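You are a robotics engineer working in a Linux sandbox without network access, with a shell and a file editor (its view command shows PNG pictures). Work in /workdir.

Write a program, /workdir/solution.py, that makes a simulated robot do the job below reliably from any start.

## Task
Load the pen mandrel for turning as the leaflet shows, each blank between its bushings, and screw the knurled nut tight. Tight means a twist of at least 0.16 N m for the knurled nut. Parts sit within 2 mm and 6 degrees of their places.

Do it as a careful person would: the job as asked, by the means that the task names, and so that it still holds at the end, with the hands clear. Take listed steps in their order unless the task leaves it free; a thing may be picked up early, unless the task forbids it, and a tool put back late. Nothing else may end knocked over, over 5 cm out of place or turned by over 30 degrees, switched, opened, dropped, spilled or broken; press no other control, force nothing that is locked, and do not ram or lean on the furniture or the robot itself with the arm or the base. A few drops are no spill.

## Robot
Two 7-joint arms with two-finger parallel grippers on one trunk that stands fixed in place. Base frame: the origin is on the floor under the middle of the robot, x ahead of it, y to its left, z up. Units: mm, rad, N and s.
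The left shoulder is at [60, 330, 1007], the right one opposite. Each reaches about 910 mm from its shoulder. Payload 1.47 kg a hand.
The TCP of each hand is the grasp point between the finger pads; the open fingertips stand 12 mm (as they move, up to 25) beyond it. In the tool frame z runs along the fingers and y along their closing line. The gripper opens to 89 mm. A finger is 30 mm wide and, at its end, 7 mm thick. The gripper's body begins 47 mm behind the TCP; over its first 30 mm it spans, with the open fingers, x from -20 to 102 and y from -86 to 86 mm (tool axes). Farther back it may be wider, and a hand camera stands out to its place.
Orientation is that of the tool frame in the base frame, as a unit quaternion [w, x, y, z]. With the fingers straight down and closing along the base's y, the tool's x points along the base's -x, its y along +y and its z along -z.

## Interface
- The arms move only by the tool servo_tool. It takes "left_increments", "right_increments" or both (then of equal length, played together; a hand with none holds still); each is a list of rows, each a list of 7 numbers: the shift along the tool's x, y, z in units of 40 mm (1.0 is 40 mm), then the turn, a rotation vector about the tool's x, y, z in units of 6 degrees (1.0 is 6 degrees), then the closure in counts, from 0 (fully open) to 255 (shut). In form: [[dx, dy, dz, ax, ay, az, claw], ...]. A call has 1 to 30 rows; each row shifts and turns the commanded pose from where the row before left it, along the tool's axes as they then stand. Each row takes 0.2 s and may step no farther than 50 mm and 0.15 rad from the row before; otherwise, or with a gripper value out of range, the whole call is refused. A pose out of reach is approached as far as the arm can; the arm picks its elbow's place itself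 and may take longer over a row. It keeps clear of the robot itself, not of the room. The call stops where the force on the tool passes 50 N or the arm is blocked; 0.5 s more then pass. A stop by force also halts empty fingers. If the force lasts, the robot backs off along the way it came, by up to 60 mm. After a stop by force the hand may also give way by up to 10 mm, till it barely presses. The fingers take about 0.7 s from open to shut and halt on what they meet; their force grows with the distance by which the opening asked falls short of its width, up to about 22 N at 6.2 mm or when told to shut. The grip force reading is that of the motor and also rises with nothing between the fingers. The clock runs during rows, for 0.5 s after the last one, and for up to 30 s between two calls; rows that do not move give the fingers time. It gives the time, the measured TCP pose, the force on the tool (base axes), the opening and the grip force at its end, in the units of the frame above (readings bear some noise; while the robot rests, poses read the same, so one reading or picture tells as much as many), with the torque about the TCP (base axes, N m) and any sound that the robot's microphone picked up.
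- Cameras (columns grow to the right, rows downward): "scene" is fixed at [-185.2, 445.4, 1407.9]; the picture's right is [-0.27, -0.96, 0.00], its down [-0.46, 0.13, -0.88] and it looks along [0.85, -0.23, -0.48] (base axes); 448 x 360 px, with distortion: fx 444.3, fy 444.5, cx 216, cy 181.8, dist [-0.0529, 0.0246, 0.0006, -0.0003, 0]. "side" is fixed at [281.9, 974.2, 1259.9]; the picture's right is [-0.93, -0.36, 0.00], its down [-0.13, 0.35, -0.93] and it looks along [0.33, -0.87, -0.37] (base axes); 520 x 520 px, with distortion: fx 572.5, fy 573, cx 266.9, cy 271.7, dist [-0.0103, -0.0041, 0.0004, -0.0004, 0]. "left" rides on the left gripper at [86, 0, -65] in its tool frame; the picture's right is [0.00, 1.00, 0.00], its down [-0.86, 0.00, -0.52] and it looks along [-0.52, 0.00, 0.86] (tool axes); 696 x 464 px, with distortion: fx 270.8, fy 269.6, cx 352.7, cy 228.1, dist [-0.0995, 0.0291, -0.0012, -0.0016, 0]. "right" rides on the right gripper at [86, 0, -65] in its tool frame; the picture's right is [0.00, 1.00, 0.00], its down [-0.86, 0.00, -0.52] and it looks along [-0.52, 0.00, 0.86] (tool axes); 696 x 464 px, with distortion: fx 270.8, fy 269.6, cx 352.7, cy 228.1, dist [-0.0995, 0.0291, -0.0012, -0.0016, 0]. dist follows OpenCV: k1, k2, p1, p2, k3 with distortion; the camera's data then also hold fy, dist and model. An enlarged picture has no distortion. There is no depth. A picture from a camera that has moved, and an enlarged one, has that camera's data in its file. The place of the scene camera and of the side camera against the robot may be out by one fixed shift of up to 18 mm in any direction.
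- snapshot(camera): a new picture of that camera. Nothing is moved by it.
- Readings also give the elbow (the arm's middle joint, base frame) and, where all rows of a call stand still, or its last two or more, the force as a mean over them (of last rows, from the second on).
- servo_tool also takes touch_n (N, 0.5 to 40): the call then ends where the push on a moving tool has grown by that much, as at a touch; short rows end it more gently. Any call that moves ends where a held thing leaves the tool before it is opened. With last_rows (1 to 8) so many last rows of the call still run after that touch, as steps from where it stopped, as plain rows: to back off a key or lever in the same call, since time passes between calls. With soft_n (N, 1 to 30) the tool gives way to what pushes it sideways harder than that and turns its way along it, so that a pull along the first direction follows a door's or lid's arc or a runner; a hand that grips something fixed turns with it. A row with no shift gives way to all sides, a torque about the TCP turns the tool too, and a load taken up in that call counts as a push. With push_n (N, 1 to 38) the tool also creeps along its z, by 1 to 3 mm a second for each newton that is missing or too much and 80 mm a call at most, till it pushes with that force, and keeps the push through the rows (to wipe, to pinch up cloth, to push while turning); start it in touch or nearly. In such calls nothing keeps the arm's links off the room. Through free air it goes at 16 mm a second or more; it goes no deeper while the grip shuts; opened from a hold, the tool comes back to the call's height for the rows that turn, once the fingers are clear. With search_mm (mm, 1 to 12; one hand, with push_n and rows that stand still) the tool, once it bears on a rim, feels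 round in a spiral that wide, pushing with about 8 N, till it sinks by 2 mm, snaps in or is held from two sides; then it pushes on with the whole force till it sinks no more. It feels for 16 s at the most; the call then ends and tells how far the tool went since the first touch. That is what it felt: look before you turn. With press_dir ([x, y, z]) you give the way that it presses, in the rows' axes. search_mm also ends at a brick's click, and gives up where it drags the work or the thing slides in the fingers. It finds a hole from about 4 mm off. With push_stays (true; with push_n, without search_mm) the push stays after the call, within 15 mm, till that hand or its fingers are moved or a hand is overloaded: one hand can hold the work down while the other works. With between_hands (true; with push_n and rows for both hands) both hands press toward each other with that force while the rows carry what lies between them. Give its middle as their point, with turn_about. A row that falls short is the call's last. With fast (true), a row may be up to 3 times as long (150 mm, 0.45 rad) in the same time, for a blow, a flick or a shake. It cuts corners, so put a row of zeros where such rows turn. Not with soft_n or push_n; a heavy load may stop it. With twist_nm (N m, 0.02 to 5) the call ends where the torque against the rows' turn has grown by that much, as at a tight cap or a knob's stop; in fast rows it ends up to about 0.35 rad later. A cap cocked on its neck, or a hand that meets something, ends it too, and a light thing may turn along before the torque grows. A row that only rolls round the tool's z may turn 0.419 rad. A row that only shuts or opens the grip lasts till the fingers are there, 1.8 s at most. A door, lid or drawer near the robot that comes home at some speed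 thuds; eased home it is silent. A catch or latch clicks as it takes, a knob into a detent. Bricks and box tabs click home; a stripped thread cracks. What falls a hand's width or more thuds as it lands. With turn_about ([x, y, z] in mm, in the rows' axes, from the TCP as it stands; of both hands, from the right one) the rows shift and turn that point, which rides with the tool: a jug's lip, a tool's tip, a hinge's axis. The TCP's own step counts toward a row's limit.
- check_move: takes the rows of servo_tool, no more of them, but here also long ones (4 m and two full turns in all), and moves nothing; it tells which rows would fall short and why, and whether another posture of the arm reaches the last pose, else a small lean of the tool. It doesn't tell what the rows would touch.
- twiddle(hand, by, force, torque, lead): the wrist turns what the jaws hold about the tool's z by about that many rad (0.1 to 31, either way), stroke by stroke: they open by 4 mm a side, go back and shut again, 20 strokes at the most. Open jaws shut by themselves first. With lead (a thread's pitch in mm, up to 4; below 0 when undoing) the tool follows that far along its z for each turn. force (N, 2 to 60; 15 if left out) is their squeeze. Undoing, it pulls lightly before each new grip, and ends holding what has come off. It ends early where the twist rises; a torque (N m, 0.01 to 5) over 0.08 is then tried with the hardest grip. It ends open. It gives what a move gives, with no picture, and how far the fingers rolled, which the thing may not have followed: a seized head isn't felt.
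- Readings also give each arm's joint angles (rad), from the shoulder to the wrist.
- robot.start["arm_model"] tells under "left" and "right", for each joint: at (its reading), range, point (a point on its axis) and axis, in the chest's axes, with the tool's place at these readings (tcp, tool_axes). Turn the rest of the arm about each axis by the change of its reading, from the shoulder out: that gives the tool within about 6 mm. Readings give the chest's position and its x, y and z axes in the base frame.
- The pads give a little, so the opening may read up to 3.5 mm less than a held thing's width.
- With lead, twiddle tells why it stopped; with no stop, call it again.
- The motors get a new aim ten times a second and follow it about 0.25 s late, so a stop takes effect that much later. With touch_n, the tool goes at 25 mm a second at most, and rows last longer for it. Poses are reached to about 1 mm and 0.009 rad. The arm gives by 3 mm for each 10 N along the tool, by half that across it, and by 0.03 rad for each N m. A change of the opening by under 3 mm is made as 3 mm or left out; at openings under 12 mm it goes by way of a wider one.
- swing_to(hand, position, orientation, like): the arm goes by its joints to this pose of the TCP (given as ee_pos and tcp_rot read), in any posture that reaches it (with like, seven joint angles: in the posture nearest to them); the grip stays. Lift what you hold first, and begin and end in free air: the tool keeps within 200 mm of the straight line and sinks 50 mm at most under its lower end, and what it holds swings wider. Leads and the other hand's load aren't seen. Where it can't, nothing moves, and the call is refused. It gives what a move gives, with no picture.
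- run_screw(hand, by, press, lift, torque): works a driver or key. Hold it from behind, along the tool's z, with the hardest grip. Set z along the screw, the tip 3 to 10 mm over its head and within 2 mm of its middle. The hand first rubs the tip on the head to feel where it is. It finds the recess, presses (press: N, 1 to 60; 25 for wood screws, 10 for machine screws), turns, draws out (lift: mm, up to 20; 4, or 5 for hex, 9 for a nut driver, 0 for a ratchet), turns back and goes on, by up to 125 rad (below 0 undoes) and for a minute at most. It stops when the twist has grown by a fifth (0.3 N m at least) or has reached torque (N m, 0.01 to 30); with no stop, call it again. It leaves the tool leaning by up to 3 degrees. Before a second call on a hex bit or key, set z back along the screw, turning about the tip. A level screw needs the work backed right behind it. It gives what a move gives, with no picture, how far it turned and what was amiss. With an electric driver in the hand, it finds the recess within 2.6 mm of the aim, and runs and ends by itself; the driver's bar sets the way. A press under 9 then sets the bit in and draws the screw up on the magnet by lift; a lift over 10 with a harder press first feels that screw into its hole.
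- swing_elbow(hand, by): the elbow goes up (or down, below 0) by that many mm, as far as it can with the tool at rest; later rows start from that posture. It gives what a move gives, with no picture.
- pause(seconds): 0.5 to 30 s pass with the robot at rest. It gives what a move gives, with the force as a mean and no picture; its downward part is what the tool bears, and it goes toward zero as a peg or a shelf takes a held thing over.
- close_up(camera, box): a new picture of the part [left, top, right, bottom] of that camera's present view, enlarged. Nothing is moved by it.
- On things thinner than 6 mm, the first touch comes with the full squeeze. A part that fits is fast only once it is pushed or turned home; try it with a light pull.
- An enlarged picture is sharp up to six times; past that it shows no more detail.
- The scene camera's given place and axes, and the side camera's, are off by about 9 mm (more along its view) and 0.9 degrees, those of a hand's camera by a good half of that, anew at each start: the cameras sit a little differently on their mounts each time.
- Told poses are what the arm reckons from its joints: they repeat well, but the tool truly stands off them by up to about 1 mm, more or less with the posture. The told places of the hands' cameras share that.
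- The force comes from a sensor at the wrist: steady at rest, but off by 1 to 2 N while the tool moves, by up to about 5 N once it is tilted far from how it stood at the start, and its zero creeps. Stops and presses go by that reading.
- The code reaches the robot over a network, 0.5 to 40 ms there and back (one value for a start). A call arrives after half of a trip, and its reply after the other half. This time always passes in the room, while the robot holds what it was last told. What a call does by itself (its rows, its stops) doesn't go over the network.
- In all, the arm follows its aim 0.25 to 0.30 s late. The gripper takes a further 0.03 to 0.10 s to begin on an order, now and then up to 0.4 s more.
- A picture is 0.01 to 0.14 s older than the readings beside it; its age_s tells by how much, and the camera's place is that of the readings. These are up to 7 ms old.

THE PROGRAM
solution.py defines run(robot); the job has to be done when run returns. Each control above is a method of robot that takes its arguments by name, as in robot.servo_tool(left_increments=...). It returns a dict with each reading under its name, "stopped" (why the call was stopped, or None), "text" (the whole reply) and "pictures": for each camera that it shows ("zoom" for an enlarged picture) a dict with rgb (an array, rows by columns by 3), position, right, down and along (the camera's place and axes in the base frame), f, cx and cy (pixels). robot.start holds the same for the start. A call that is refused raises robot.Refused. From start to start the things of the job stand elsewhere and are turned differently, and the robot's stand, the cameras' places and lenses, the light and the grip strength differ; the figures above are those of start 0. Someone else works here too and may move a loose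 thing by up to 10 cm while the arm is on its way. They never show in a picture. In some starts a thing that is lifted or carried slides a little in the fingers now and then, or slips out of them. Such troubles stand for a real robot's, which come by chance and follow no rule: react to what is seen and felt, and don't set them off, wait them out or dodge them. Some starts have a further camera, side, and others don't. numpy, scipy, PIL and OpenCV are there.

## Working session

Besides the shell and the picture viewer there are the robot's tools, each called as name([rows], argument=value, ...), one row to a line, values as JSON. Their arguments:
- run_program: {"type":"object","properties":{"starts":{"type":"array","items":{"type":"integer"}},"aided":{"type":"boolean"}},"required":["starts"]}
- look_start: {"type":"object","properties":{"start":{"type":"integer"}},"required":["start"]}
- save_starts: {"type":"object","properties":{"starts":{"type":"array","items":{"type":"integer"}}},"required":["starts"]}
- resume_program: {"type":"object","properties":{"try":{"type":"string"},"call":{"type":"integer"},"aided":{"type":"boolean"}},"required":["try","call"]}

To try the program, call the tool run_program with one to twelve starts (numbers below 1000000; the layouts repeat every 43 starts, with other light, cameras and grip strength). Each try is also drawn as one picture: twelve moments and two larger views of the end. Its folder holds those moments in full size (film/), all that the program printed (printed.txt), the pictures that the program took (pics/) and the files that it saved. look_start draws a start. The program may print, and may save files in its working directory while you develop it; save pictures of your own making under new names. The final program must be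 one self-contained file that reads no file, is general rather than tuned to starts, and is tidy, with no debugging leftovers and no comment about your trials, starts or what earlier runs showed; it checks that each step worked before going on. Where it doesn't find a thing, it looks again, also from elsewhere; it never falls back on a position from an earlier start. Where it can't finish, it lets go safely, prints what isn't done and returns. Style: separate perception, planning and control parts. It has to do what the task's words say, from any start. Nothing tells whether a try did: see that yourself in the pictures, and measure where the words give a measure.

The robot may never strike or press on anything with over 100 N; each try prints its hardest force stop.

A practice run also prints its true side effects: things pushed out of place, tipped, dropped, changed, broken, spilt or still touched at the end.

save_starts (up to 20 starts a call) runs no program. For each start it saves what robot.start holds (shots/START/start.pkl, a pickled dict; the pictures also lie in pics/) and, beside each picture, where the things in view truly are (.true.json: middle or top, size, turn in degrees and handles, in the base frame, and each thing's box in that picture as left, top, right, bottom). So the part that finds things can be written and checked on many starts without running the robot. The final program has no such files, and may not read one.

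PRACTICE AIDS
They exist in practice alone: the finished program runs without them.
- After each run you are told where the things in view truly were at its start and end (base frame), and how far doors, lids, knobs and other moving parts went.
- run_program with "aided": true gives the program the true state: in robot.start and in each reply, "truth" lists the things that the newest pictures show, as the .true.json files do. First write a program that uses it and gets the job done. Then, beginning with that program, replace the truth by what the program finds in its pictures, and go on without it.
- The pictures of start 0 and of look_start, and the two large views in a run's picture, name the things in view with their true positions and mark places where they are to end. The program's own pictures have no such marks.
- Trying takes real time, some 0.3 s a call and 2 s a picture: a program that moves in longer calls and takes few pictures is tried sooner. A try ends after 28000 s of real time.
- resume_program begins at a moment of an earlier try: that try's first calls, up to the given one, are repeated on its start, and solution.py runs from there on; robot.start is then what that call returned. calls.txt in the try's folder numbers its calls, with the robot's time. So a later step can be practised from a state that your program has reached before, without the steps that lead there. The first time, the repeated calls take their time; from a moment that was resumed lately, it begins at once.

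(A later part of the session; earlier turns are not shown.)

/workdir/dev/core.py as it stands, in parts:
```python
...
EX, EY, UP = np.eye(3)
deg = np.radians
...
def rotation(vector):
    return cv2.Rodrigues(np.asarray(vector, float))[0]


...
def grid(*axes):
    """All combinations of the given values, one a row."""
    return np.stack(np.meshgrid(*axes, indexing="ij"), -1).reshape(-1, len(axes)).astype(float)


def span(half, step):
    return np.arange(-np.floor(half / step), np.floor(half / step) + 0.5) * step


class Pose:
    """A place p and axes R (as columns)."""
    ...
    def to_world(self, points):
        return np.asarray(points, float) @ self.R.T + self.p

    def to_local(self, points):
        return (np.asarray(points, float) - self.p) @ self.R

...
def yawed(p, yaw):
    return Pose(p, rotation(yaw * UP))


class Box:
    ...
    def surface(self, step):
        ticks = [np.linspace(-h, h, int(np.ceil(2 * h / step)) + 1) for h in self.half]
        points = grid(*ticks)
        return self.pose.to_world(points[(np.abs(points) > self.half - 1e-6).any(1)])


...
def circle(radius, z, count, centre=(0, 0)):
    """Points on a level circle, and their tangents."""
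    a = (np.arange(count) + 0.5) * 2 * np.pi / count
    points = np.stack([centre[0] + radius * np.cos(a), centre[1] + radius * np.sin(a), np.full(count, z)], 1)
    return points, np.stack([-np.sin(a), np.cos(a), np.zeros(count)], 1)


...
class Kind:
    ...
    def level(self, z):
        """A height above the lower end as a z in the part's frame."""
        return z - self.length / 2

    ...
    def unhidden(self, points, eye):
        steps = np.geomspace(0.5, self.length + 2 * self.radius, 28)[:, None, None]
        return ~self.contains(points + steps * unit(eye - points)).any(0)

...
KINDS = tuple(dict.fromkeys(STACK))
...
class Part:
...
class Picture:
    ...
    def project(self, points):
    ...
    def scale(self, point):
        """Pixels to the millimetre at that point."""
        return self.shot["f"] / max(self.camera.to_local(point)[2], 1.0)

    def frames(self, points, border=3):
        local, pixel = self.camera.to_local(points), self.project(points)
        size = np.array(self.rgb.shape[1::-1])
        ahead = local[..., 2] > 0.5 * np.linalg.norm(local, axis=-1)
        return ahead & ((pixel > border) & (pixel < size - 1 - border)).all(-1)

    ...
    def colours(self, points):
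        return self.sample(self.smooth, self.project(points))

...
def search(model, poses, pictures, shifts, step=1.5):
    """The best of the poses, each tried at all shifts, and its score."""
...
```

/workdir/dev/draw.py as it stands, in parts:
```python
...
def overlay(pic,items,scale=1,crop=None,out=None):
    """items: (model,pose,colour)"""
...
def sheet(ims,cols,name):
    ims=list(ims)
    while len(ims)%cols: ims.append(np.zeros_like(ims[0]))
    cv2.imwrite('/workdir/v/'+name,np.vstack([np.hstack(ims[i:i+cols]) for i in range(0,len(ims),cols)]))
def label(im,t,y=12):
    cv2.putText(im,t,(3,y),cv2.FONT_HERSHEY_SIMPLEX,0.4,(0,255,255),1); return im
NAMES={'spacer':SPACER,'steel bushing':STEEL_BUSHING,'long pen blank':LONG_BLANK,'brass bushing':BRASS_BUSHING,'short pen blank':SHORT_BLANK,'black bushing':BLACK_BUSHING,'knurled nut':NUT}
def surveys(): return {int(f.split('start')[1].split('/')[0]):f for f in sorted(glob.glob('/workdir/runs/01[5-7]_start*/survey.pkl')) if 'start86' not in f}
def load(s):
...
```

```bash
cd /workdir && cat src/50_control.py src/60_job.py dev/e6.py dev/e9.py dev/draw.py dev/truth.py
```

```text
# ======================================================================================
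# Control
# ======================================================================================

class Trouble(Exception):
    """A step did not work out."""


def quaternion_matrix(q):
    w, vector = q[0], np.array(q[1:], float)
    size = np.linalg.norm(vector)
    return rotation(vector / max(size, 1e-9) * 2 * np.arctan2(size, w))


def matrix_quaternion(R):
    vector = rotation_vector(R)
    angle = np.linalg.norm(vector)
    return [float(np.cos(angle / 2)), *(vector / max(angle, 1e-9) * np.sin(angle / 2)).tolist()]


class Arm:
    """One arm with its gripper and camera."""
    ROW_SHIFT, ROW_TURN = 40.0, deg(6)     # the units of servo_tool's rows

    def __init__(self, robot, side):
        self.robot, self.side = robot, side
        self.chain = Chain(robot.start["arm_model"][side], robot.start["chest position"], robot.start["chest axes"])
        self.lens = {key: value for key, value in robot.start["pictures"][side].items() if key != "rgb"}
        self.size = np.array(np.shape(robot.start["pictures"][side]["rgb"])[1::-1])
        self.mount = np.zeros(6)
        self.claw = 0
        self.read(robot.start)
        self.aim = self.pose

    def read(self, reply):
        def value(name):
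            return np.array(reply[f"{self.side}_{name}"], float)
        self.reply = reply
        self.pose = Pose(value("ee_pos"), quaternion_matrix(value("tcp_rot")))
        self.joints, self.opening = value("joint angles"), float(value("opening"))
        self.force = value("mean force" if f"{self.side}_mean force" in reply else "ft_force")
        self.torque = value("torque")

    def call(self, control, **arguments):
        """A control other than servo_tool that may move this arm."""
        self.read(getattr(self.robot, control)(hand=self.side, **arguments))
        self.aim = self.pose
        return self.reply

    # ---- motion

    def rows(self, waypoints, step, turn):
        rows, last = [], self.aim
        for pose in waypoints:
            shift, spin = pose.p - last.p, rotation_vector(last.R.T @ pose.R)
            count = int(max(1, np.ceil(np.linalg.norm(shift) / step), np.ceil(np.linalg.norm(spin) / turn)))
            for k in range(count):
                axes = last.R @ rotation(spin * k / count)
                rows.append([*(axes.T @ shift / count / self.ROW_SHIFT).tolist(), *(spin / count / self.ROW_TURN).tolist(), self.claw])
            last = pose
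        return rows

    def play(self, rows, **options):
        """Runs the rows; True if none was stopped or fell short."""
        for first in range(0, len(rows), 30):
            self.read(self.robot.servo_tool(**{f"{self.side}_increments": rows[first:first + 30]}, **options))
            if self.reply["stopped"] or any("out of reach" in key for key in self.reply):
                return False
        return True

    def move(self, *waypoints, step=40.0, turn=0.13, **options):
        """Straight through the waypoints; True if the last was reached without a stop."""
        still = [] if options else [[0.0] * 6 + [self.claw]]
        arrived = self.play(self.rows(waypoints, step, turn) + still, **options)
        self.aim = waypoints[-1] if arrived else self.pose
        return arrived

    def swing(self, pose, joints):
        """By the joints to a pose in free air; True if the arm got there."""
        try:
            self.call("swing_to", position=pose.p.tolist(), orientation=matrix_quaternion(pose.R), like=joints.tolist())
        except self.robot.Refused:
            return False
        return not self.reply["stopped"] and np.linalg.norm(self.pose.p - pose.p) < 10

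    def travel(self, pose, joints=None):
        """To a pose high in free air, if need be by way of a relaxed posture; True if the arm got there."""
        joints = self.chain.solve(pose) if joints is None else joints
        if joints is None:
            return False
        if self.swing(pose, joints):
            return True
        for anchor in ((self.pose.p + pose.p) / 2, pose.p, self.chain.shoulder + EX):
            way = self.chain.outward(anchor)
            via = Pose(self.chain.shoulder + 480 * heading(way) + 130 * UP, facing(way, deg(15)))
            relaxed = self.chain.solve(via)
            if relaxed is not None and self.swing(via, relaxed) and self.swing(pose, joints):
                return True
        return False

    def park(self):
        """Out of the way, in front of its own shoulder."""
        return self.travel(Pose(self.chain.shoulder + [250, 0, 165], facing(0, 0)))

    def settle(self, target, tolerance=0.35):
        """To the target in free air, correcting sideways misses."""
        for _ in range(4):
            if not self.move(target.shifted(3 * UP), target):
                return False
            miss = self.pose.p - target.p
            if np.hypot(miss[0], miss[1]) < tolerance:
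                break
            self.aim = Pose(self.pose.p, self.pose.R if np.linalg.norm(miss) > 1.5 else self.aim.R)
        return True

    def can_follow(self, waypoints):
        reply = self.robot.check_move(**{f"{self.side}_increments": self.rows(waypoints, 1000.0, 1.0)})
        return "fall short" not in reply["text"]

    def set_opening(self, opening):
        self.claw = int(np.clip(round(255 * (1 - opening / FULL_OPENING)), 0, 255))
        self.play([[0.0] * 6 + [self.claw]] * 2)

    # ---- pictures

    def blinds(self):
        return [Box(self.pose @ box.pose, box.half + 1.5) for box in finger_boxes(self.opening)]

    def enlarge(self, middle, zoom):
        half = self.size / zoom / 2
        middle = np.clip(middle, half, self.size - half)
        reply = self.robot.close_up(camera=self.side, box=[*(middle - half).tolist(), *(middle + half).tolist()])
        return Picture(reply["pictures"]["zoom"], self.mount, self.blinds())

    def close_up(self, point, zoom):
        """An enlarged picture about a point, as near to its middle as the camera's view allows."""
        camera = self.pose @ CAMERA_IN_TOOL
        view = dict(self.lens, rgb=np.zeros((1, 1, 3)), position=camera.p, **dict(zip(("right", "down", "along"), camera.R.T)))
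        return self.enlarge(Picture(view, self.mount).project(point), zoom)

    def mosaic(self):
        """Four enlarged pictures that together show what lies ahead of the fingers."""
        return [self.enlarge(self.size * share, 2.5) for share in grid([0.31, 0.69], [0.2, 0.56])]


# ======================================================================================
# The job
# ======================================================================================

class Job:
    # (azimuth, tilt, slant) in degrees of the views that fix the mandrel and the camera's mounting
    MANDREL_VIEWS = ((0, 20, -5), (60, 40, 5), (0, 50, 8), (-60, 40, 5), (-60, 0, -10), (60, 0, -10))
    STATIONS = ((190, -40), (0, -40), (-190, -40))      # of the survey, in the mandrel's frame

    def __init__(self, robot):
        self.robot = robot
        self.arms = {side: Arm(robot, side) for side in ("left", "right")}
        self.arm = self.scene = self.planner = None

    # ---- getting to know the bench

    def set_out(self):
        pictures = [Picture(shot) for shot in self.robot.start["pictures"].values()]
        for guess in spot_mandrel(pictures, (650, 0), 450, 750):
            self.arm, idle = sorted(self.arms.values(), key=lambda arm: flat_distance(arm.chain.shoulder, guess.p))
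            if not idle.park():
                self.arm.park()
                idle.park()
            mandrel = self.measure_mandrel(guess)
            if mandrel:
                self.scene = Scene(mandrel)
                self.planner = Planner(self.arm.chain, self.scene)
                return
        raise Trouble("the mandrel was not found")

    def measure_mandrel(self, guess):
        """Its pose, with y pointing away from the robot; None if it is not there."""
        arm, outward, sightings = self.arm, self.arm.chain.outward(guess.p), []
        for azimuth, tilt, slant in deg(self.MANDREL_VIEWS):
            if arm.travel(viewpoint(guess.p, 400, outward + azimuth, tilt, slant)):
                picture = arm.close_up(guess.p + 50 * UP, 3)
                pose = fit_mandrel(picture, guess, 16 if sightings else 26)
                if pose:
                    sightings.append((picture, pose))
                    guess = yawed(pose.p, pose.yaw)
        if len(sightings) < 4:
            return None
        mandrel, arm.mount, _ = calibrate(sightings)
        return yawed(mandrel.p, mandrel.yaw + np.pi * (mandrel.R[:, 1] @ heading(outward) < 0))

    def views_from(self, stations):
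        """Mosaics of the bench from above those places."""
        arm, mandrel, views = self.arm, self.scene.mandrel, []
        for u, v in stations:
            spot, rear = mandrel.to_world([u, v, 0]), azimuth_of(mandrel.R[:, 1])
            aside = wrap(arm.chain.outward(spot) - rear)
            for share, slant in ((0, 0), (0.5, 0), (1, 0), (1, 0.2)):
                if arm.travel(viewpoint(spot, 395, rear + share * aside, deg(24), slant)):
                    views.append(arm.mosaic())
                    break
        return views

import pickle
np.set_printoptions(suppress=True,precision=2,linewidth=170)
NAMES={'spacer':SPACER,'steel bushing':STEEL_BUSHING,'long pen blank':LONG_BLANK,'brass bushing':BRASS_BUSHING,'short pen blank':SHORT_BLANK,'black bushing':BLACK_BUSHING,'knurled nut':NUT}
DUMP=[]
def go(arm,goal,q=None):
    q=arm.chain.solve(goal) if q is None else q
    ok=q is not None and arm.swing(goal,q)
    if not ok: print('travel failed',q, arm.reply['text'][:300])
    return ok
def log(arm,what):
    print(f"{arm.reply['t']:6.1f} {what:14} p {arm.pose.p} aim {arm.aim.p-arm.pose.p} F {arm.force} T {arm.torque} open {arm.opening} stop {arm.reply['stopped']}")
def side(robot,point,half=40):
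    if 'side' not in robot.start['pictures']: return
    px=Picture(robot.start['pictures']['side']).project(point)
    robot.close_up(camera='side',box=[float(px[0]-half),float(px[1]-half),float(px[0]+half),float(px[1]+half)])
def keep(tag,arm,pic,**k):
    DUMP.append(dict(tag=tag,shot=pic.shot,p=arm.pose.p,R=arm.pose.R,opening=arm.opening,mount=arm.mount,**k)); pickle.dump(DUMP,open('dump.pkl','wb'))
def run(robot):
    guess=spot_mandrel([Picture(p) for p in robot.start['pictures'].values()],(650,0),450,750)[0]
    arm=Arm(robot,'left' if guess.p[1]>0 else 'right')
    idle=Arm(robot,'right' if guess.p[1]>0 else 'left')
    sg=np.sign(idle.chain.shoulder[1])
    go(idle,Pose([300,sg*380,1170],facing(0,0)))
    out=arm.chain.outward(guess.p)
    seen=[]
    for i,(az,tilt,slant) in enumerate([(0,20,-5),(60,40,5),(0,50,8),(-60,40,5),(-60,0,-10),(60,0,-10)]):
        go(arm,viewpoint(guess.p,400,out+deg(az),deg(tilt),deg(slant)))
        pic=arm.close_up(guess.p+50*UP,3)
        m=fit_mandrel(pic,guess,20 if i==0 else 10)
        if m is not None: seen.append((pic,m)); guess=yawed(m.p,m.yaw)
    M,arm.mount,mis=calibrate(seen); print('cal',M.p,np.degrees(M.yaw),arm.mount,mis)
    sc=Scene(M)
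    for t in robot.start['truth']:
        if t['name'] in NAMES and not any(np.linalg.norm(p.pose.p-t['centre'])<3 for p in sc.parts):
            sc.parts.append(Part(NAMES[t['name']],Pose(t['centre'],rotation(deg(t['yaw'])*UP)@rotation(deg(t['tilt']%180)*EY))))
    class B:
        def solids(self): return [Box(yawed([M.p[0],M.p[1],0],0),[1,1,1])]+[upright_cylinder(np.r_[p.pose.p[:2],730],22,15) for p in orig if p.pose.p[2]-p.kind.length/2>740]
    orig=list(sc.parts); sc.fixtures=[B()]
    pl=Planner(arm.chain,sc)
    for i,k in enumerate(STACK):
        part=[p for p in sc.parts if p.kind is k][0]
        print('=====',k.name,part.pose.p)
        a,b=pl.best_pair(part,(0.0,) if k is NUT else tuple(pl.THREADING_TILTS),pl.threading)
        print(f'tilt {np.degrees(a.grip.tilt):.0f} ahead {a.grip.ahead} up {a.grip.up} contact {a.grip.contact} open {a.opening} az {np.degrees(hand_azimuth(a.tool)):.0f} cost {a.cost:.1f} | az {np.degrees(hand_azimuth(b.tool)):.0f} slide {b.part_pose.p[2]-sc.seat(i).p[2]:.0f} cost {b.cost:.1f}')
        go(arm,a.overhead,a.joints)
        arm.claw=int(round(255*(1-a.opening/FULL_OPENING)))
        arm.move(a.tool.shifted((k.length+25)*UP)); log(arm,'above')
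        pic=arm.close_up(part.pose.p,4); keep('look',arm,pic,kind=k.name,pp=part.pose.p,pR=part.pose.R)
        pose,score=search(k,[a.part_pose],[pic],grid(span(3,.3),span(3,.3),[0]))
        pose=refine(k,pose,[pic],[1,1,0.5,0,0,0.05*k.square]); print('seen',pose.p-a.part_pose.p,score,edge_scores(k,pose,[pic]))
        tool=pose@a.hold.inverse()
        arm.settle(tool.shifted((k.length+5)*UP)); log(arm,'settled')
        arm.move(tool,step=6,touch_n=5); log(arm,'down')
        arm.set_opening(a.grip.width+4); arm.set_opening(0); log(arm,'shut')
        hold=arm.pose.inverse()@pose
        side(robot,pose.p)
        arm.move(arm.aim.shifted(20*UP),step=5); log(arm,'lifted')
        arm.move(a.overhead); log(arm,'overhead')
        go(arm,b.overhead,b.joints)
        R=b.tool.R; back=-heading(hand_azimuth(b.tool))
        def over(h,hold,tip,R): # tool pose with the part's lower end h above the tip
            return Pose(tip+h*UP-R@hold.to_world([0,0,-k.length/2]),R)
        arm.move(over(10,hold,sc.tip,R).shifted(back*(k.radius+14))); log(arm,'hover')
        pic=arm.close_up((sc.tip+(arm.pose@hold).p)/2,3.5); keep('hover',arm,pic,kind=k.name,hp=hold.p,hR=hold.R,tip=sc.tip)
        g=arm.pose@hold; ax=facing(hand_azimuth(arm.pose),0)
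        pose,score=search(k,[g],[pic],grid(span(3,.3),span(2,.3),[0])@ax.T)
        pose=refine(k,pose,[pic],[1,1,0.7,0.02,0.06,0.02*k.square],axes=ax)
        tip,ts=find_tip(pic,M,2.5)
        print('held',ax.T@(pose.p-g.p),np.degrees(ax.T@rotation_vector(pose.R@g.R.T)),score,edge_scores(k,pose,[pic]),'tip',tip-sc.tip,ts)
        hold=arm.pose.inverse()@pose
        arm.settle(over(4,hold,tip,R)); log(arm,'centred')
        pic=arm.close_up(tip,5); keep('centred',arm,pic,kind=k.name)
        if k is NUT:
            arm.move(over(-8,hold,tip,R),step=2,touch_n=3); log(arm,'nut down'); print('depth',tip[2]-(arm.pose@hold).p[2]+k.length/2)
            side(robot,tip)
            for n in range(4):
                r=arm.call('twiddle',by=31,lead=1.25,torque=0.24); log(arm,'twiddle'); print(r['text']); print({kk:v for kk,v in r.items() if kk not in('text','pictures','truth')})
                side(robot,tip)
            arm.set_opening(45); arm.move(arm.aim.shifted(100*UP)); break
        ok=arm.move(over(-8,hold,tip,R),step=3,touch_n=5); log(arm,'entered')
        side(robot,tip)
        seat=sc.seat(i); h=seat.p[2]-k.length/2-tip[2]
        if ok:
            arm.move(over(h+12,hold,tip,R),step=15,soft_n=3); log(arm,'lowered')
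            arm.move(arm.aim.shifted(-22*UP),step=2,touch_n=5); log(arm,'seated'); print('height over seat',(arm.pose@hold).p[2]-seat.p[2])
        arm.set_opening(b.opening); log(arm,'released')
        side(robot,seat.p)
        sc.parts.remove(part); sc.loaded+=1
        arm.move(arm.aim.shifted(3*UP+back*35),step=15); log(arm,'backed')
        pic=arm.close_up(seat.p,3); keep('placed',arm,pic,kind=k.name)
        arm.move(arm.aim.at_height(b.overhead.p[2])); log(arm,'up')

import pickle
np.set_printoptions(suppress=True,precision=3,linewidth=190)
def run(robot):
    TR={}
    class Spy:
        def __getattr__(self,n):
            f=getattr(robot,n)
            if n in('start','Refused'): return f
            def g(**k):
                try: r=f(**k)
                except robot.Refused as e: print('refused',n,e); raise
                for t in r.get('truth',[]): TR[(t['name'],tuple(t['centre']))]=t
                if r.get('stopped'): print(n,r['stopped'])
                return r
            return g
    global calibrate
    cal=calibrate; C=[]
    def calibrate(s):
        r=cal(s); C.append([(p.shot,m.p,m.R) for p,m in s]); return r
    job=Job(Spy()); job.set_out()
    arm=job.arm; M=job.scene.mandrel
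    arm.travel(viewpoint(M.p,400,arm.chain.outward(M.p),deg(45),deg(8))); arm.set_opening(50)
    F=(arm.close_up(arm.pose.to_world([0,0,8]),2.2).shot,arm.pose.p,arm.pose.R,arm.opening); arm.set_opening(90)
    views=job.views_from(job.STATIONS)
    pickle.dump(dict(F=F,cal=C,M=(job.scene.mandrel.p,job.scene.mandrel.R),mount=job.arm.mount,side=job.arm.side,truth=list(TR.values()),
        views=[[(p.shot,[(b.pose.p,b.pose.R,b.half) for b in p.blinds]) for p in v] for v in views]),open('survey.pkl','wb'))
import sys; sys.path.insert(0,'/workdir/dev')
from core import *
import pickle,glob
np.set_printoptions(suppress=True,precision=2,linewidth=190)
def overlay(pic,items,scale=1,crop=None,out=None):
    """items: (model,pose,colour)"""
    im=np.ascontiguousarray(pic.rgb[...,::-1]); o=np.zeros(2)
    if crop is not None:
        c=pic.project(crop[0]); h=crop[1]*pic.scale(crop[0]); scale=out/(2*h); o=c-h
        im=cv2.warpAffine(im,np.array([[scale,0,-o[0]*scale],[0,scale,-o[1]*scale]]),(out,out),flags=cv2.INTER_CUBIC)
    elif scale!=1: im=cv2.warpAffine(im,np.array([[scale,0,0],[0,scale,0]],float),(int(im.shape[1]*scale),int(im.shape[0]*scale)),flags=cv2.INTER_CUBIC)
    for model,pose,col in items:
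        loc,_=pic.outline(model,pose,1.5)
        if len(loc):
            for x,y in (pic.project(pose.to_world(loc))-o)*scale: cv2.circle(im,(int(x*16),int(y*16)),10,col,-1,cv2.LINE_AA,4)
    return im
def sheet(ims,cols,name):
    ims=list(ims)
    while len(ims)%cols: ims.append(np.zeros_like(ims[0]))
    cv2.imwrite('/workdir/v/'+name,np.vstack([np.hstack(ims[i:i+cols]) for i in range(0,len(ims),cols)]))
def label(im,t,y=12):
    cv2.putText(im,t,(3,y),cv2.FONT_HERSHEY_SIMPLEX,0.4,(0,255,255),1); return im
NAMES={'spacer':SPACER,'steel bushing':STEEL_BUSHING,'long pen blank':LONG_BLANK,'brass bushing':BRASS_BUSHING,'short pen blank':SHORT_BLANK,'black bushing':BLACK_BUSHING,'knurled nut':NUT}
def surveys(): return {int(f.split('start')[1].split('/')[0]):f for f in sorted(glob.glob('/workdir/runs/01[5-7]_start*/survey.pkl')) if 'start86' not in f}
def load(s):
    d=pickle.load(open(surveys()[s],'rb'))
    d['views']=[[Picture(shot,d['mount'],[Box(Pose(p,R),h) for p,R,h in bl]) for shot,bl in v] for v in d['views']]
    d['M']=Pose(*d['M']); tr=[]
    for t in d['truth']:
        if not any(t['name']==o['name'] and np.linalg.norm(np.subtract(t['centre'],o['centre']))<4 for o in tr): tr.append(t)
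    d['truth']=tr; d['by']={t['name']:t for t in tr}
    return d
import json,glob,numpy as np
def truth(s):
    th={}
    for f in glob.glob(f'/workdir/shots/{s%43}/pics/*.true.json'):
        for t in json.load(open(f))['things']: th[(t['name'],tuple(t['centre']))]=t
    return list(th.values())
```

```bash
cd /workdir && cat dev/t_fing.py; cat > /tmp/a.py <<'E'
import sys; sys.path.insert(0,'/workdir/dev')
from draw import *
print(sorted(surveys()))
d=load(89)
M=d['M']
for t in d['truth']: print({k:v for k,v in t.items() if k!='box'}, M.to_local(t['centre']))
print(M.p,np.degrees(M.yaw))
ims=[]
for v in d['views']:
    ims+= [cv2.resize(np.ascontiguousarray(p.rgb[...,::-1]),None,fx=0.6,fy=0.6,interpolation=cv2.INTER_AREA) for p in (v[0],v[2],v[1],v[3])]
    print(v[0].rgb.shape, v[0].scale(M.p))
rows=[np.vstack([np.hstack(ims[i:i+2]),np.hstack(ims[i+2:i+4])]) for i in range(0,12,4)]
cv2.imwrite('v/s.png',np.vstack([np.hstack(rows[:2]),np.hstack([rows[2],rows[2]*0])]))
E
python /tmp/a.py
```

```text
import sys,time; sys.path.insert(0,'/workdir/dev')
from draw import *
P=dict(outer=6.6,end=0.8,tip=0.3,far=14.7,rear=38.6,back=6.0)
def lines(o):
    t=fingertip_reach(o); g=o/2; L={k:[] for k in P}
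    for sd in (-1,1):
        for k,(a,b,n) in dict(outer=((15,g+P['outer'],t-37),(15,g+P['outer'],t-3),24),end=((14.5,g+2.2,t-P['end']),(14.5,g+6,t-P['end']),8),
            tip=((11,g,t-P['tip']),(-11,g,t-P['tip']),16),far=((-P['far'],g,t-4),(-P['far'],g,t-34),16),rear=((15,g+2.2,t-P['rear']),(15,g+6,t-P['rear']),8),back=((9,g+9,t-P['back']),(9,g+11,t-P['back']),4)).items():
            L[k].append(segment(np.array(a)*[1,sd,1],np.array(b)*[1,sd,1],n))
    return {k:joined(v) for k,v in L.items()}
class F:
    def __init__(s,c): s.c=c
    def edges(s,eye,step): return s.c
data=[(s,d) for s in surveys() for d in [pickle.load(open(surveys()[s],'rb'))] if 'F' in d]
data=[(s,d['F'],d['mount'],d['M'][0]) for s,d in data]
for it in range(3):
    res={k:[] for k in P}; ims=[]
    for s,(shot,p,R,o),mount,M in data:
        pic=Picture(shot,mount); L=lines(50); m=F(joined(L.values())); T=Pose(p,R); ax=pic.camera.R
        pose,sc=search(m,[T],[pic],grid(span(4,.25),span(4,.25),span(4,1))@ax.T)
        pose=refine(m,pose,[pic],[2,2,2,.002,.002,.005],axes=ax,reaches=(.8,.5,.3))
        if it==2: print(s,ax.T@(pose.p-T.p),np.degrees(ax.T@rotation_vector(pose.R@T.R.T)),round(sc,2),edge_scores(m,pose,[pic]),M[2].round(1))
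        ims.append(overlay(pic,[(m,pose,(0,255,0))],scale=1.4))
        for k in P:
            loc,n=pic.outline(F(L[k]),pose,1); px=pic.project(pose.to_world(loc)); off,su=nearest_edges(pic,px,n,6 if k in('back','rear') else 4)
            P[k]+=0.1; l2=lines(50)[k][0]; P[k]-=0.1
            if len(l2)!=len(loc): continue
            sl=((pic.project(pose.to_world(l2))-px)*n).sum(1)/0.1
            res[k].append(np.median((off/sl)[su>0.3]) if (su>0.3).any() else 0)
    for k in P:
        if k not in('tip',): P[k]+=np.median(res[k])
    print({k:(round(P[k],2),round(np.std(res[k]),2)) for k in P})
sheet([ims[0],ims[6]],2,'a.png')
[87, 89, 90, 91, 92, 94, 97, 98, 100, 101, 104, 106, 107, 108, 109, 113, 117, 122, 123, 124, 125, 126, 127, 128, 129, 130]
{'name': 'spacer', 'centre': [610.0, 273.0, 737.0], 'size': [15.0, 14.0, 14.0], 'yaw': -10.0, 'tilt': 0, 'foot_top_z': [730.0, 744.0]} [-11.78 -64.22  -9.29]
{'name': 'steel bushing', 'centre': [476.0, 409.0, 754.0], 'size': [14.0, 13.0, 19.0], 'yaw': -46.0, 'tilt': 0, 'foot_top_z': [745.0, 764.0]} [-202.69  -62.45    7.71]
{'name': 'long pen blank', 'centre': [717.0, 183.0, 741.0], 'size': [22.0, 22.0, 58.0], 'yaw': 101.0, 'tilt': 90, 'foot_top_z': [730.0, 752.0]} [127.54 -52.45  -5.29]
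{'name': 'brass bushing', 'centre': [511.0, 373.0, 758.0], 'size': [17.0, 16.0, 26.0], 'yaw': -46.0, 'tilt': 0, 'foot_top_z': [745.0, 771.0]} [-152.49  -63.25   11.71]
{'name': 'short pen blank', 'centre': [835.0, 130.0, 769.0], 'size': [22.0, 22.0, 48.0], 'yaw': -24.0, 'tilt': 0, 'foot_top_z': [745.0, 793.0]} [248.54  -6.71  22.71]
{'name': 'black bushing', 'centre': [546.0, 337.0, 754.0], 'size': [16.0, 15.0, 19.0], 'yaw': -46.0, 'tilt': 0, 'foot_top_z': [745.0, 764.0]} [-102.29  -64.05    7.71]
{'name': 'spacer', 'centre': [435.0, 343.0, 737.0], 'size': [15.0, 14.0, 14.0], 'yaw': 11.0, 'tilt': 0, 'foot_top_z': [730.0, 744.0]} [-185.16 -138.15   -9.29]
{'name': 'knurled nut', 'centre': [583.0, 373.0, 752.0], 'size': [26.0, 26.0, 15.0], 'yaw': -46.0, 'tilt': 0, 'foot_top_z': [745.0, 760.0]} [-101.49  -12.43    5.71]
{'name': 'bushing board', 'centre': [530.0, 391.0, 743.0], 'size': [146.0, 96.0, 26.0], 'yaw': -46.0, 'tilt': 0, 'foot_top_z': [730.0, 756.0]} [-151.74  -37.09   -3.29]
{'name': 'mandrel leaflet', 'centre': [883.0, 411.0, 863.0], 'size': [420.0, 193.0, 265.0], 'yaw': -36.0, 'tilt': 0, 'foot_top_z': [730.0, 995.0]} [ 84.21 226.23 116.71]
{'name': 'blank stand', 'centre': [807.0, 142.0, 743.0], 'size': [116.0, 60.0, 26.0], 'yaw': -24.0, 'tilt': 0, 'foot_top_z': [730.0, 756.0]} [220.24 -17.97  -3.29]
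{'name': 'kit tray', 'centre': [363.0, 624.0, 748.0], 'size': [210.0, 290.0, 36.0], 'yaw': -45.0, 'tilt': 0, 'foot_top_z': [730.0, 766.0]} [-434.49   10.1     1.71]
[663.67 310.18 746.29] -44.894934752982266
(460, 696, 3) 1.649295424262512
(460, 696, 3) 1.6518068531131205
(460, 696, 3) 1.6535315286571057
```

View /workdir/v/s.png

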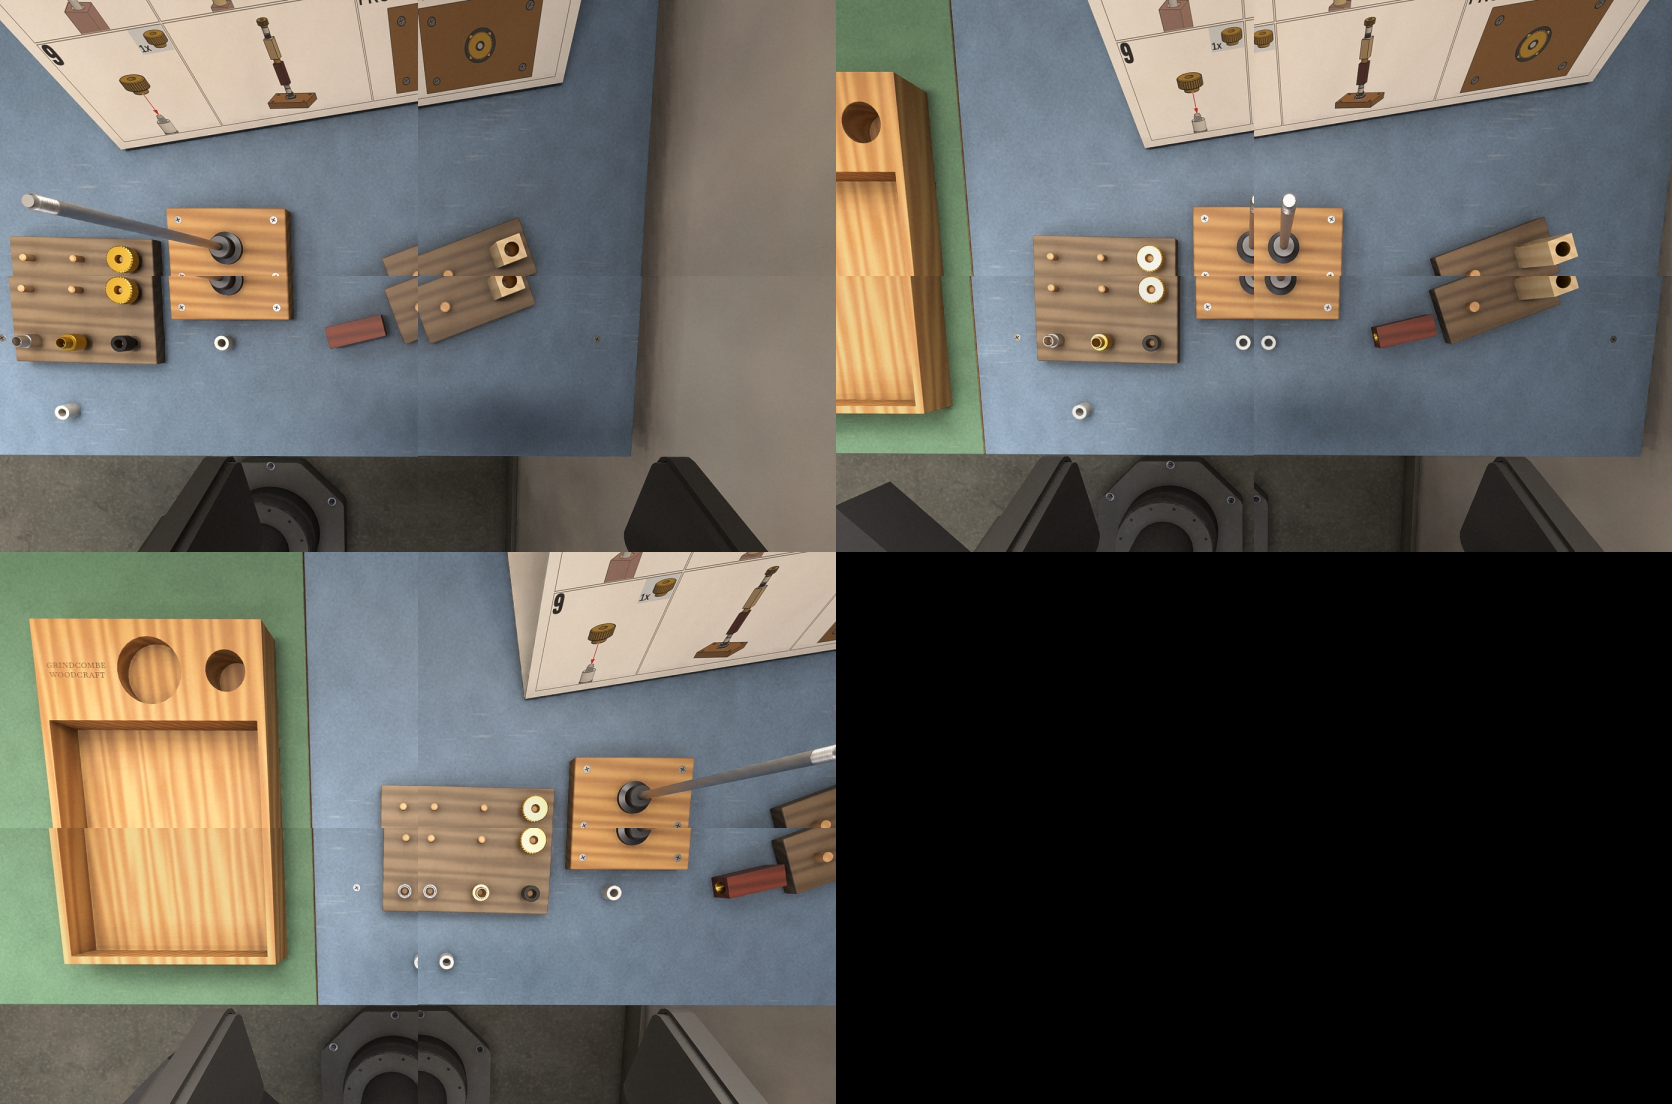

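```bash
cd /workdir && cat >> dev/draw.py <<'E'
def true_parts(d):
    dz=d['M'].p[2]-748
    out=[]
    for t in d['truth']:
        if t['name'] in NAMES:
            out.append(Part(NAMES[t['name']],Pose(np.array(t['centre'])+[0,0,dz],rotation(deg(t['yaw'])*UP)@rotation(deg(t['tilt'])*EY))))
    return sorted(out,key=lambda p:KINDS.index(p.kind))
def best_tile(view,p):
    ok=[q for q in view if q.frames(p,15)]
    return min(ok,key=lambda q:np.abs(q.project(p)/q.rgb.shape[1::-1]-.5).max()) if ok else None
E
cat > /tmp/a.py <<'E'
import sys; sys.path.insert(0,'/workdir/dev')
from draw import *
ims=[]
for s in [87,90,94,97,100,104,106,109,113,122,125,127,129,130]:
    d=load(s); P=true_parts(d)
    row=[]
    for p in P[:8]:
        for v in d['views']:
            q=best_tile(v,p.pose.p)
            row.append(overlay(q,[],crop=(p.pose.p,34 if p.kind.square else 20),out=70) if q else np.zeros((70,70,3),np.uint8))
    while len(row)<24: row.append(np.zeros((70,70,3),np.uint8))
    label(row[0],str(s)); ims+=row
sheet(ims,24,'a.png')
E
python /tmp/a.py
```

```text
(no output)
```

View /workdir/v/a.png

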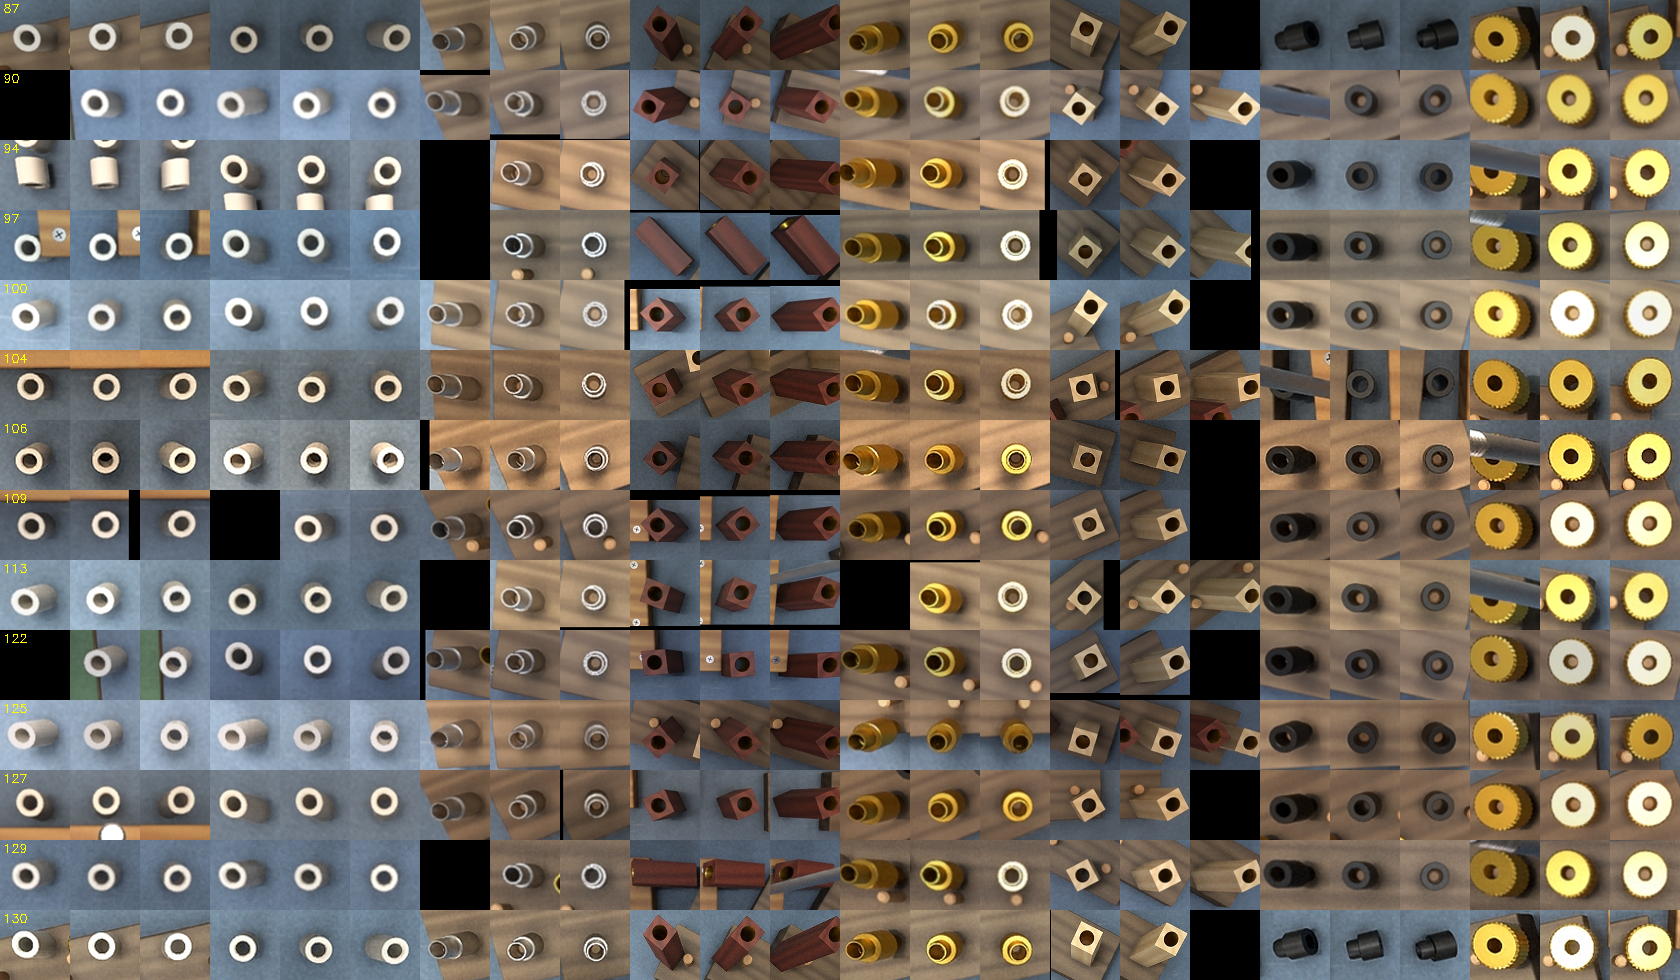

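```bash
cd /workdir && cat > /tmp/b.py <<'E'
import sys; sys.path.insert(0,'/workdir/dev')
from draw import *
def tones(rgb):
    l=np.log(rgb+8.0); return np.stack([l.mean(-1),l[...,0]-l[...,1],l[...,1]-l[...,2]],-1)
def skin(kind,eye):
    pts=[]
    for r,z0,z1 in kind.barrels:
        if kind.square:
            b=Box(Pose([0,0,0]),[r,r,(z1-z0)/2]).surface(2.0); keep=((np.abs(b)>np.array([r,r,(z1-z0)/2])-1.5).sum(1)==1)&(np.hypot(b[:,0],b[:,1])>kind.bore+1.5); pts.append(b[keep])
        else:
            for z in np.arange(z0+1,z1,2): pts.append(circle(r,kind.level(z),24)[0])
            for z in (z0,z1): pts.append(circle((r+kind.bore)/2,kind.level(z),24)[0])
    p=np.vstack(pts); return p[kind.unhidden(p,eye)]
C={}
for s in surveys():
    d=load(s); P=true_parts(d); M=d['M']
    pics=[q for v in d['views'] for q in v]
    ring=M.to_world(grid(span(250,10),span(130,10),[-18]))
    for v in d['views']:
        t=np.vstack([tones(q.colours(ring[q.frames(ring)])) for q in v if q.frames(ring).any()])
        b=np.median(t[t[:,1]+t[:,2]<np.percentile(t[:,1]+t[:,2],50)],0)
        C.setdefault('benchabs',[]).append(b[None])
        C.setdefault('bench',[]).append(t[t[:,1]+t[:,2]<np.percentile(t[:,1]+t[:,2],50)][::10]-b)
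        for nm,h,hx,hy in (('bushing board',745,68,43),('blank stand',745,55,27)):
            if nm in d['by']:
                T=d['by'][nm]; pts=yawed([*T['centre'][:2],h+M.p[2]-748],deg(T['yaw'])).to_world(grid(span(hx,9),span(hy,9),[0]))
                for q in v:
                    if q.frames(pts).any(): C.setdefault('board',[]).append(tones(q.colours(pts[q.frames(pts)]))-b)
        pts=M.to_world(grid([-40,-30,30,40],span(30,9),[0]))
        for q in v:
            if q.frames(pts).any(): C.setdefault('base',[]).append(tones(q.colours(pts[q.frames(pts)]))-b)
        for p in P:
            q=best_tile(v,p.pose.p)
            if not q: continue
            pose,sc=search(p.kind,[p.pose],[q],grid(span(2.5,.5),span(2.5,.5),[0]))
            if sc<0.45: continue
            pts=pose.to_world(skin(p.kind,pose.to_local(q.eye)))
            C.setdefault(p.kind.name,[]).append(tones(q.colours(pts))-b)
pickle.dump(C,open('/tmp/C.pkl','wb'))
ims=[]
for k,v in C.items():
    a=np.vstack(v); print(k,len(v),np.percentile(a,[5,25,50,75,95],axis=0).T.round(2).tolist())
    if k=='benchabs': continue
    col=[]
    for (i,j,ri,rj) in ((1,2,(-.4,1.4),(-.4,1.8)),(0,2,(-2,1.5),(-.4,1.8))):
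        H=np.histogram2d(a[:,j],a[:,i],160,[rj,ri])[0][::-1]; H=np.log1p(H*3e4/len(a)); im=cv2.applyColorMap((H/max(H.max(),1)*255).astype(np.uint8),cv2.COLORMAP_INFERNO)
        for x in np.arange(-2,2,.5):
            u=int((x-ri[0])/(ri[1]-ri[0])*160); w=int(160-(x-rj[0])/(rj[1]-rj[0])*160)
            if 0<=u<160: im[::4,u]=(255,255,255) if x==0 else (90,90,90)
            if 0<=w<160: im[w,::4]=(255,255,255) if x==0 else (90,90,90)
        col.append(label(im,k))
    ims.append(np.vstack(col))
sheet(ims,10,'a.png')
E
python /tmp/b.py
```

```text
benchabs 78 [[4.59, 4.71, 4.78, 4.91, 5.01], [-0.21, -0.16, -0.15, -0.11, -0.08], [-0.19, -0.15, -0.12, -0.1, -0.07]]
bench 78 [[-0.19, -0.07, -0.0, 0.08, 0.21], [-0.01, -0.0, -0.0, 0.0, 0.01], [-0.01, -0.01, 0.0, 0.01, 0.02]]
board 316 [[-0.66, -0.28, -0.09, 0.07, 0.39], [0.26, 0.29, 0.3, 0.32, 0.41], [0.26, 0.29, 0.32, 0.35, 0.48]]
base 208 [[-0.07, 0.05, 0.11, 0.17, 0.28], [0.38, 0.4, 0.42, 0.43, 0.45], [0.44, 0.48, 0.51, 0.53, 0.56]]
spacer 145 [[-0.37, -0.08, 0.23, 0.52, 0.75], [0.08, 0.12, 0.15, 0.17, 0.2], [0.07, 0.11, 0.14, 0.18, 0.21]]
steel bushing 72 [[-0.6, -0.23, 0.08, 0.3, 0.51], [0.15, 0.19, 0.22, 0.28, 0.34], [0.13, 0.17, 0.21, 0.28, 0.37]]
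long blank 60 [[-1.23, -1.03, -0.87, -0.66, -0.28], [0.27, 0.44, 0.54, 0.64, 0.74], [0.09, 0.19, 0.24, 0.27, 0.32]]
brass bushing 74 [[-1.01, -0.51, -0.14, 0.24, 0.54], [0.18, 0.25, 0.36, 0.45, 0.55], [0.25, 0.43, 0.75, 1.03, 1.44]]
short blank 67 [[-0.53, -0.29, -0.14, 0.05, 0.42], [0.25, 0.28, 0.3, 0.31, 0.34], [0.32, 0.36, 0.38, 0.41, 0.45]]
black bushing 74 [[-1.68, -0.97, -0.6, -0.34, -0.13], [0.03, 0.18, 0.25, 0.29, 0.34], [0.02, 0.16, 0.25, 0.3, 0.37]]
knurled nut 76 [[-0.93, -0.52, -0.13, 0.19, 0.71], [0.11, 0.26, 0.35, 0.4, 0.49], [0.19, 0.52, 0.7, 0.9, 1.13]]
```

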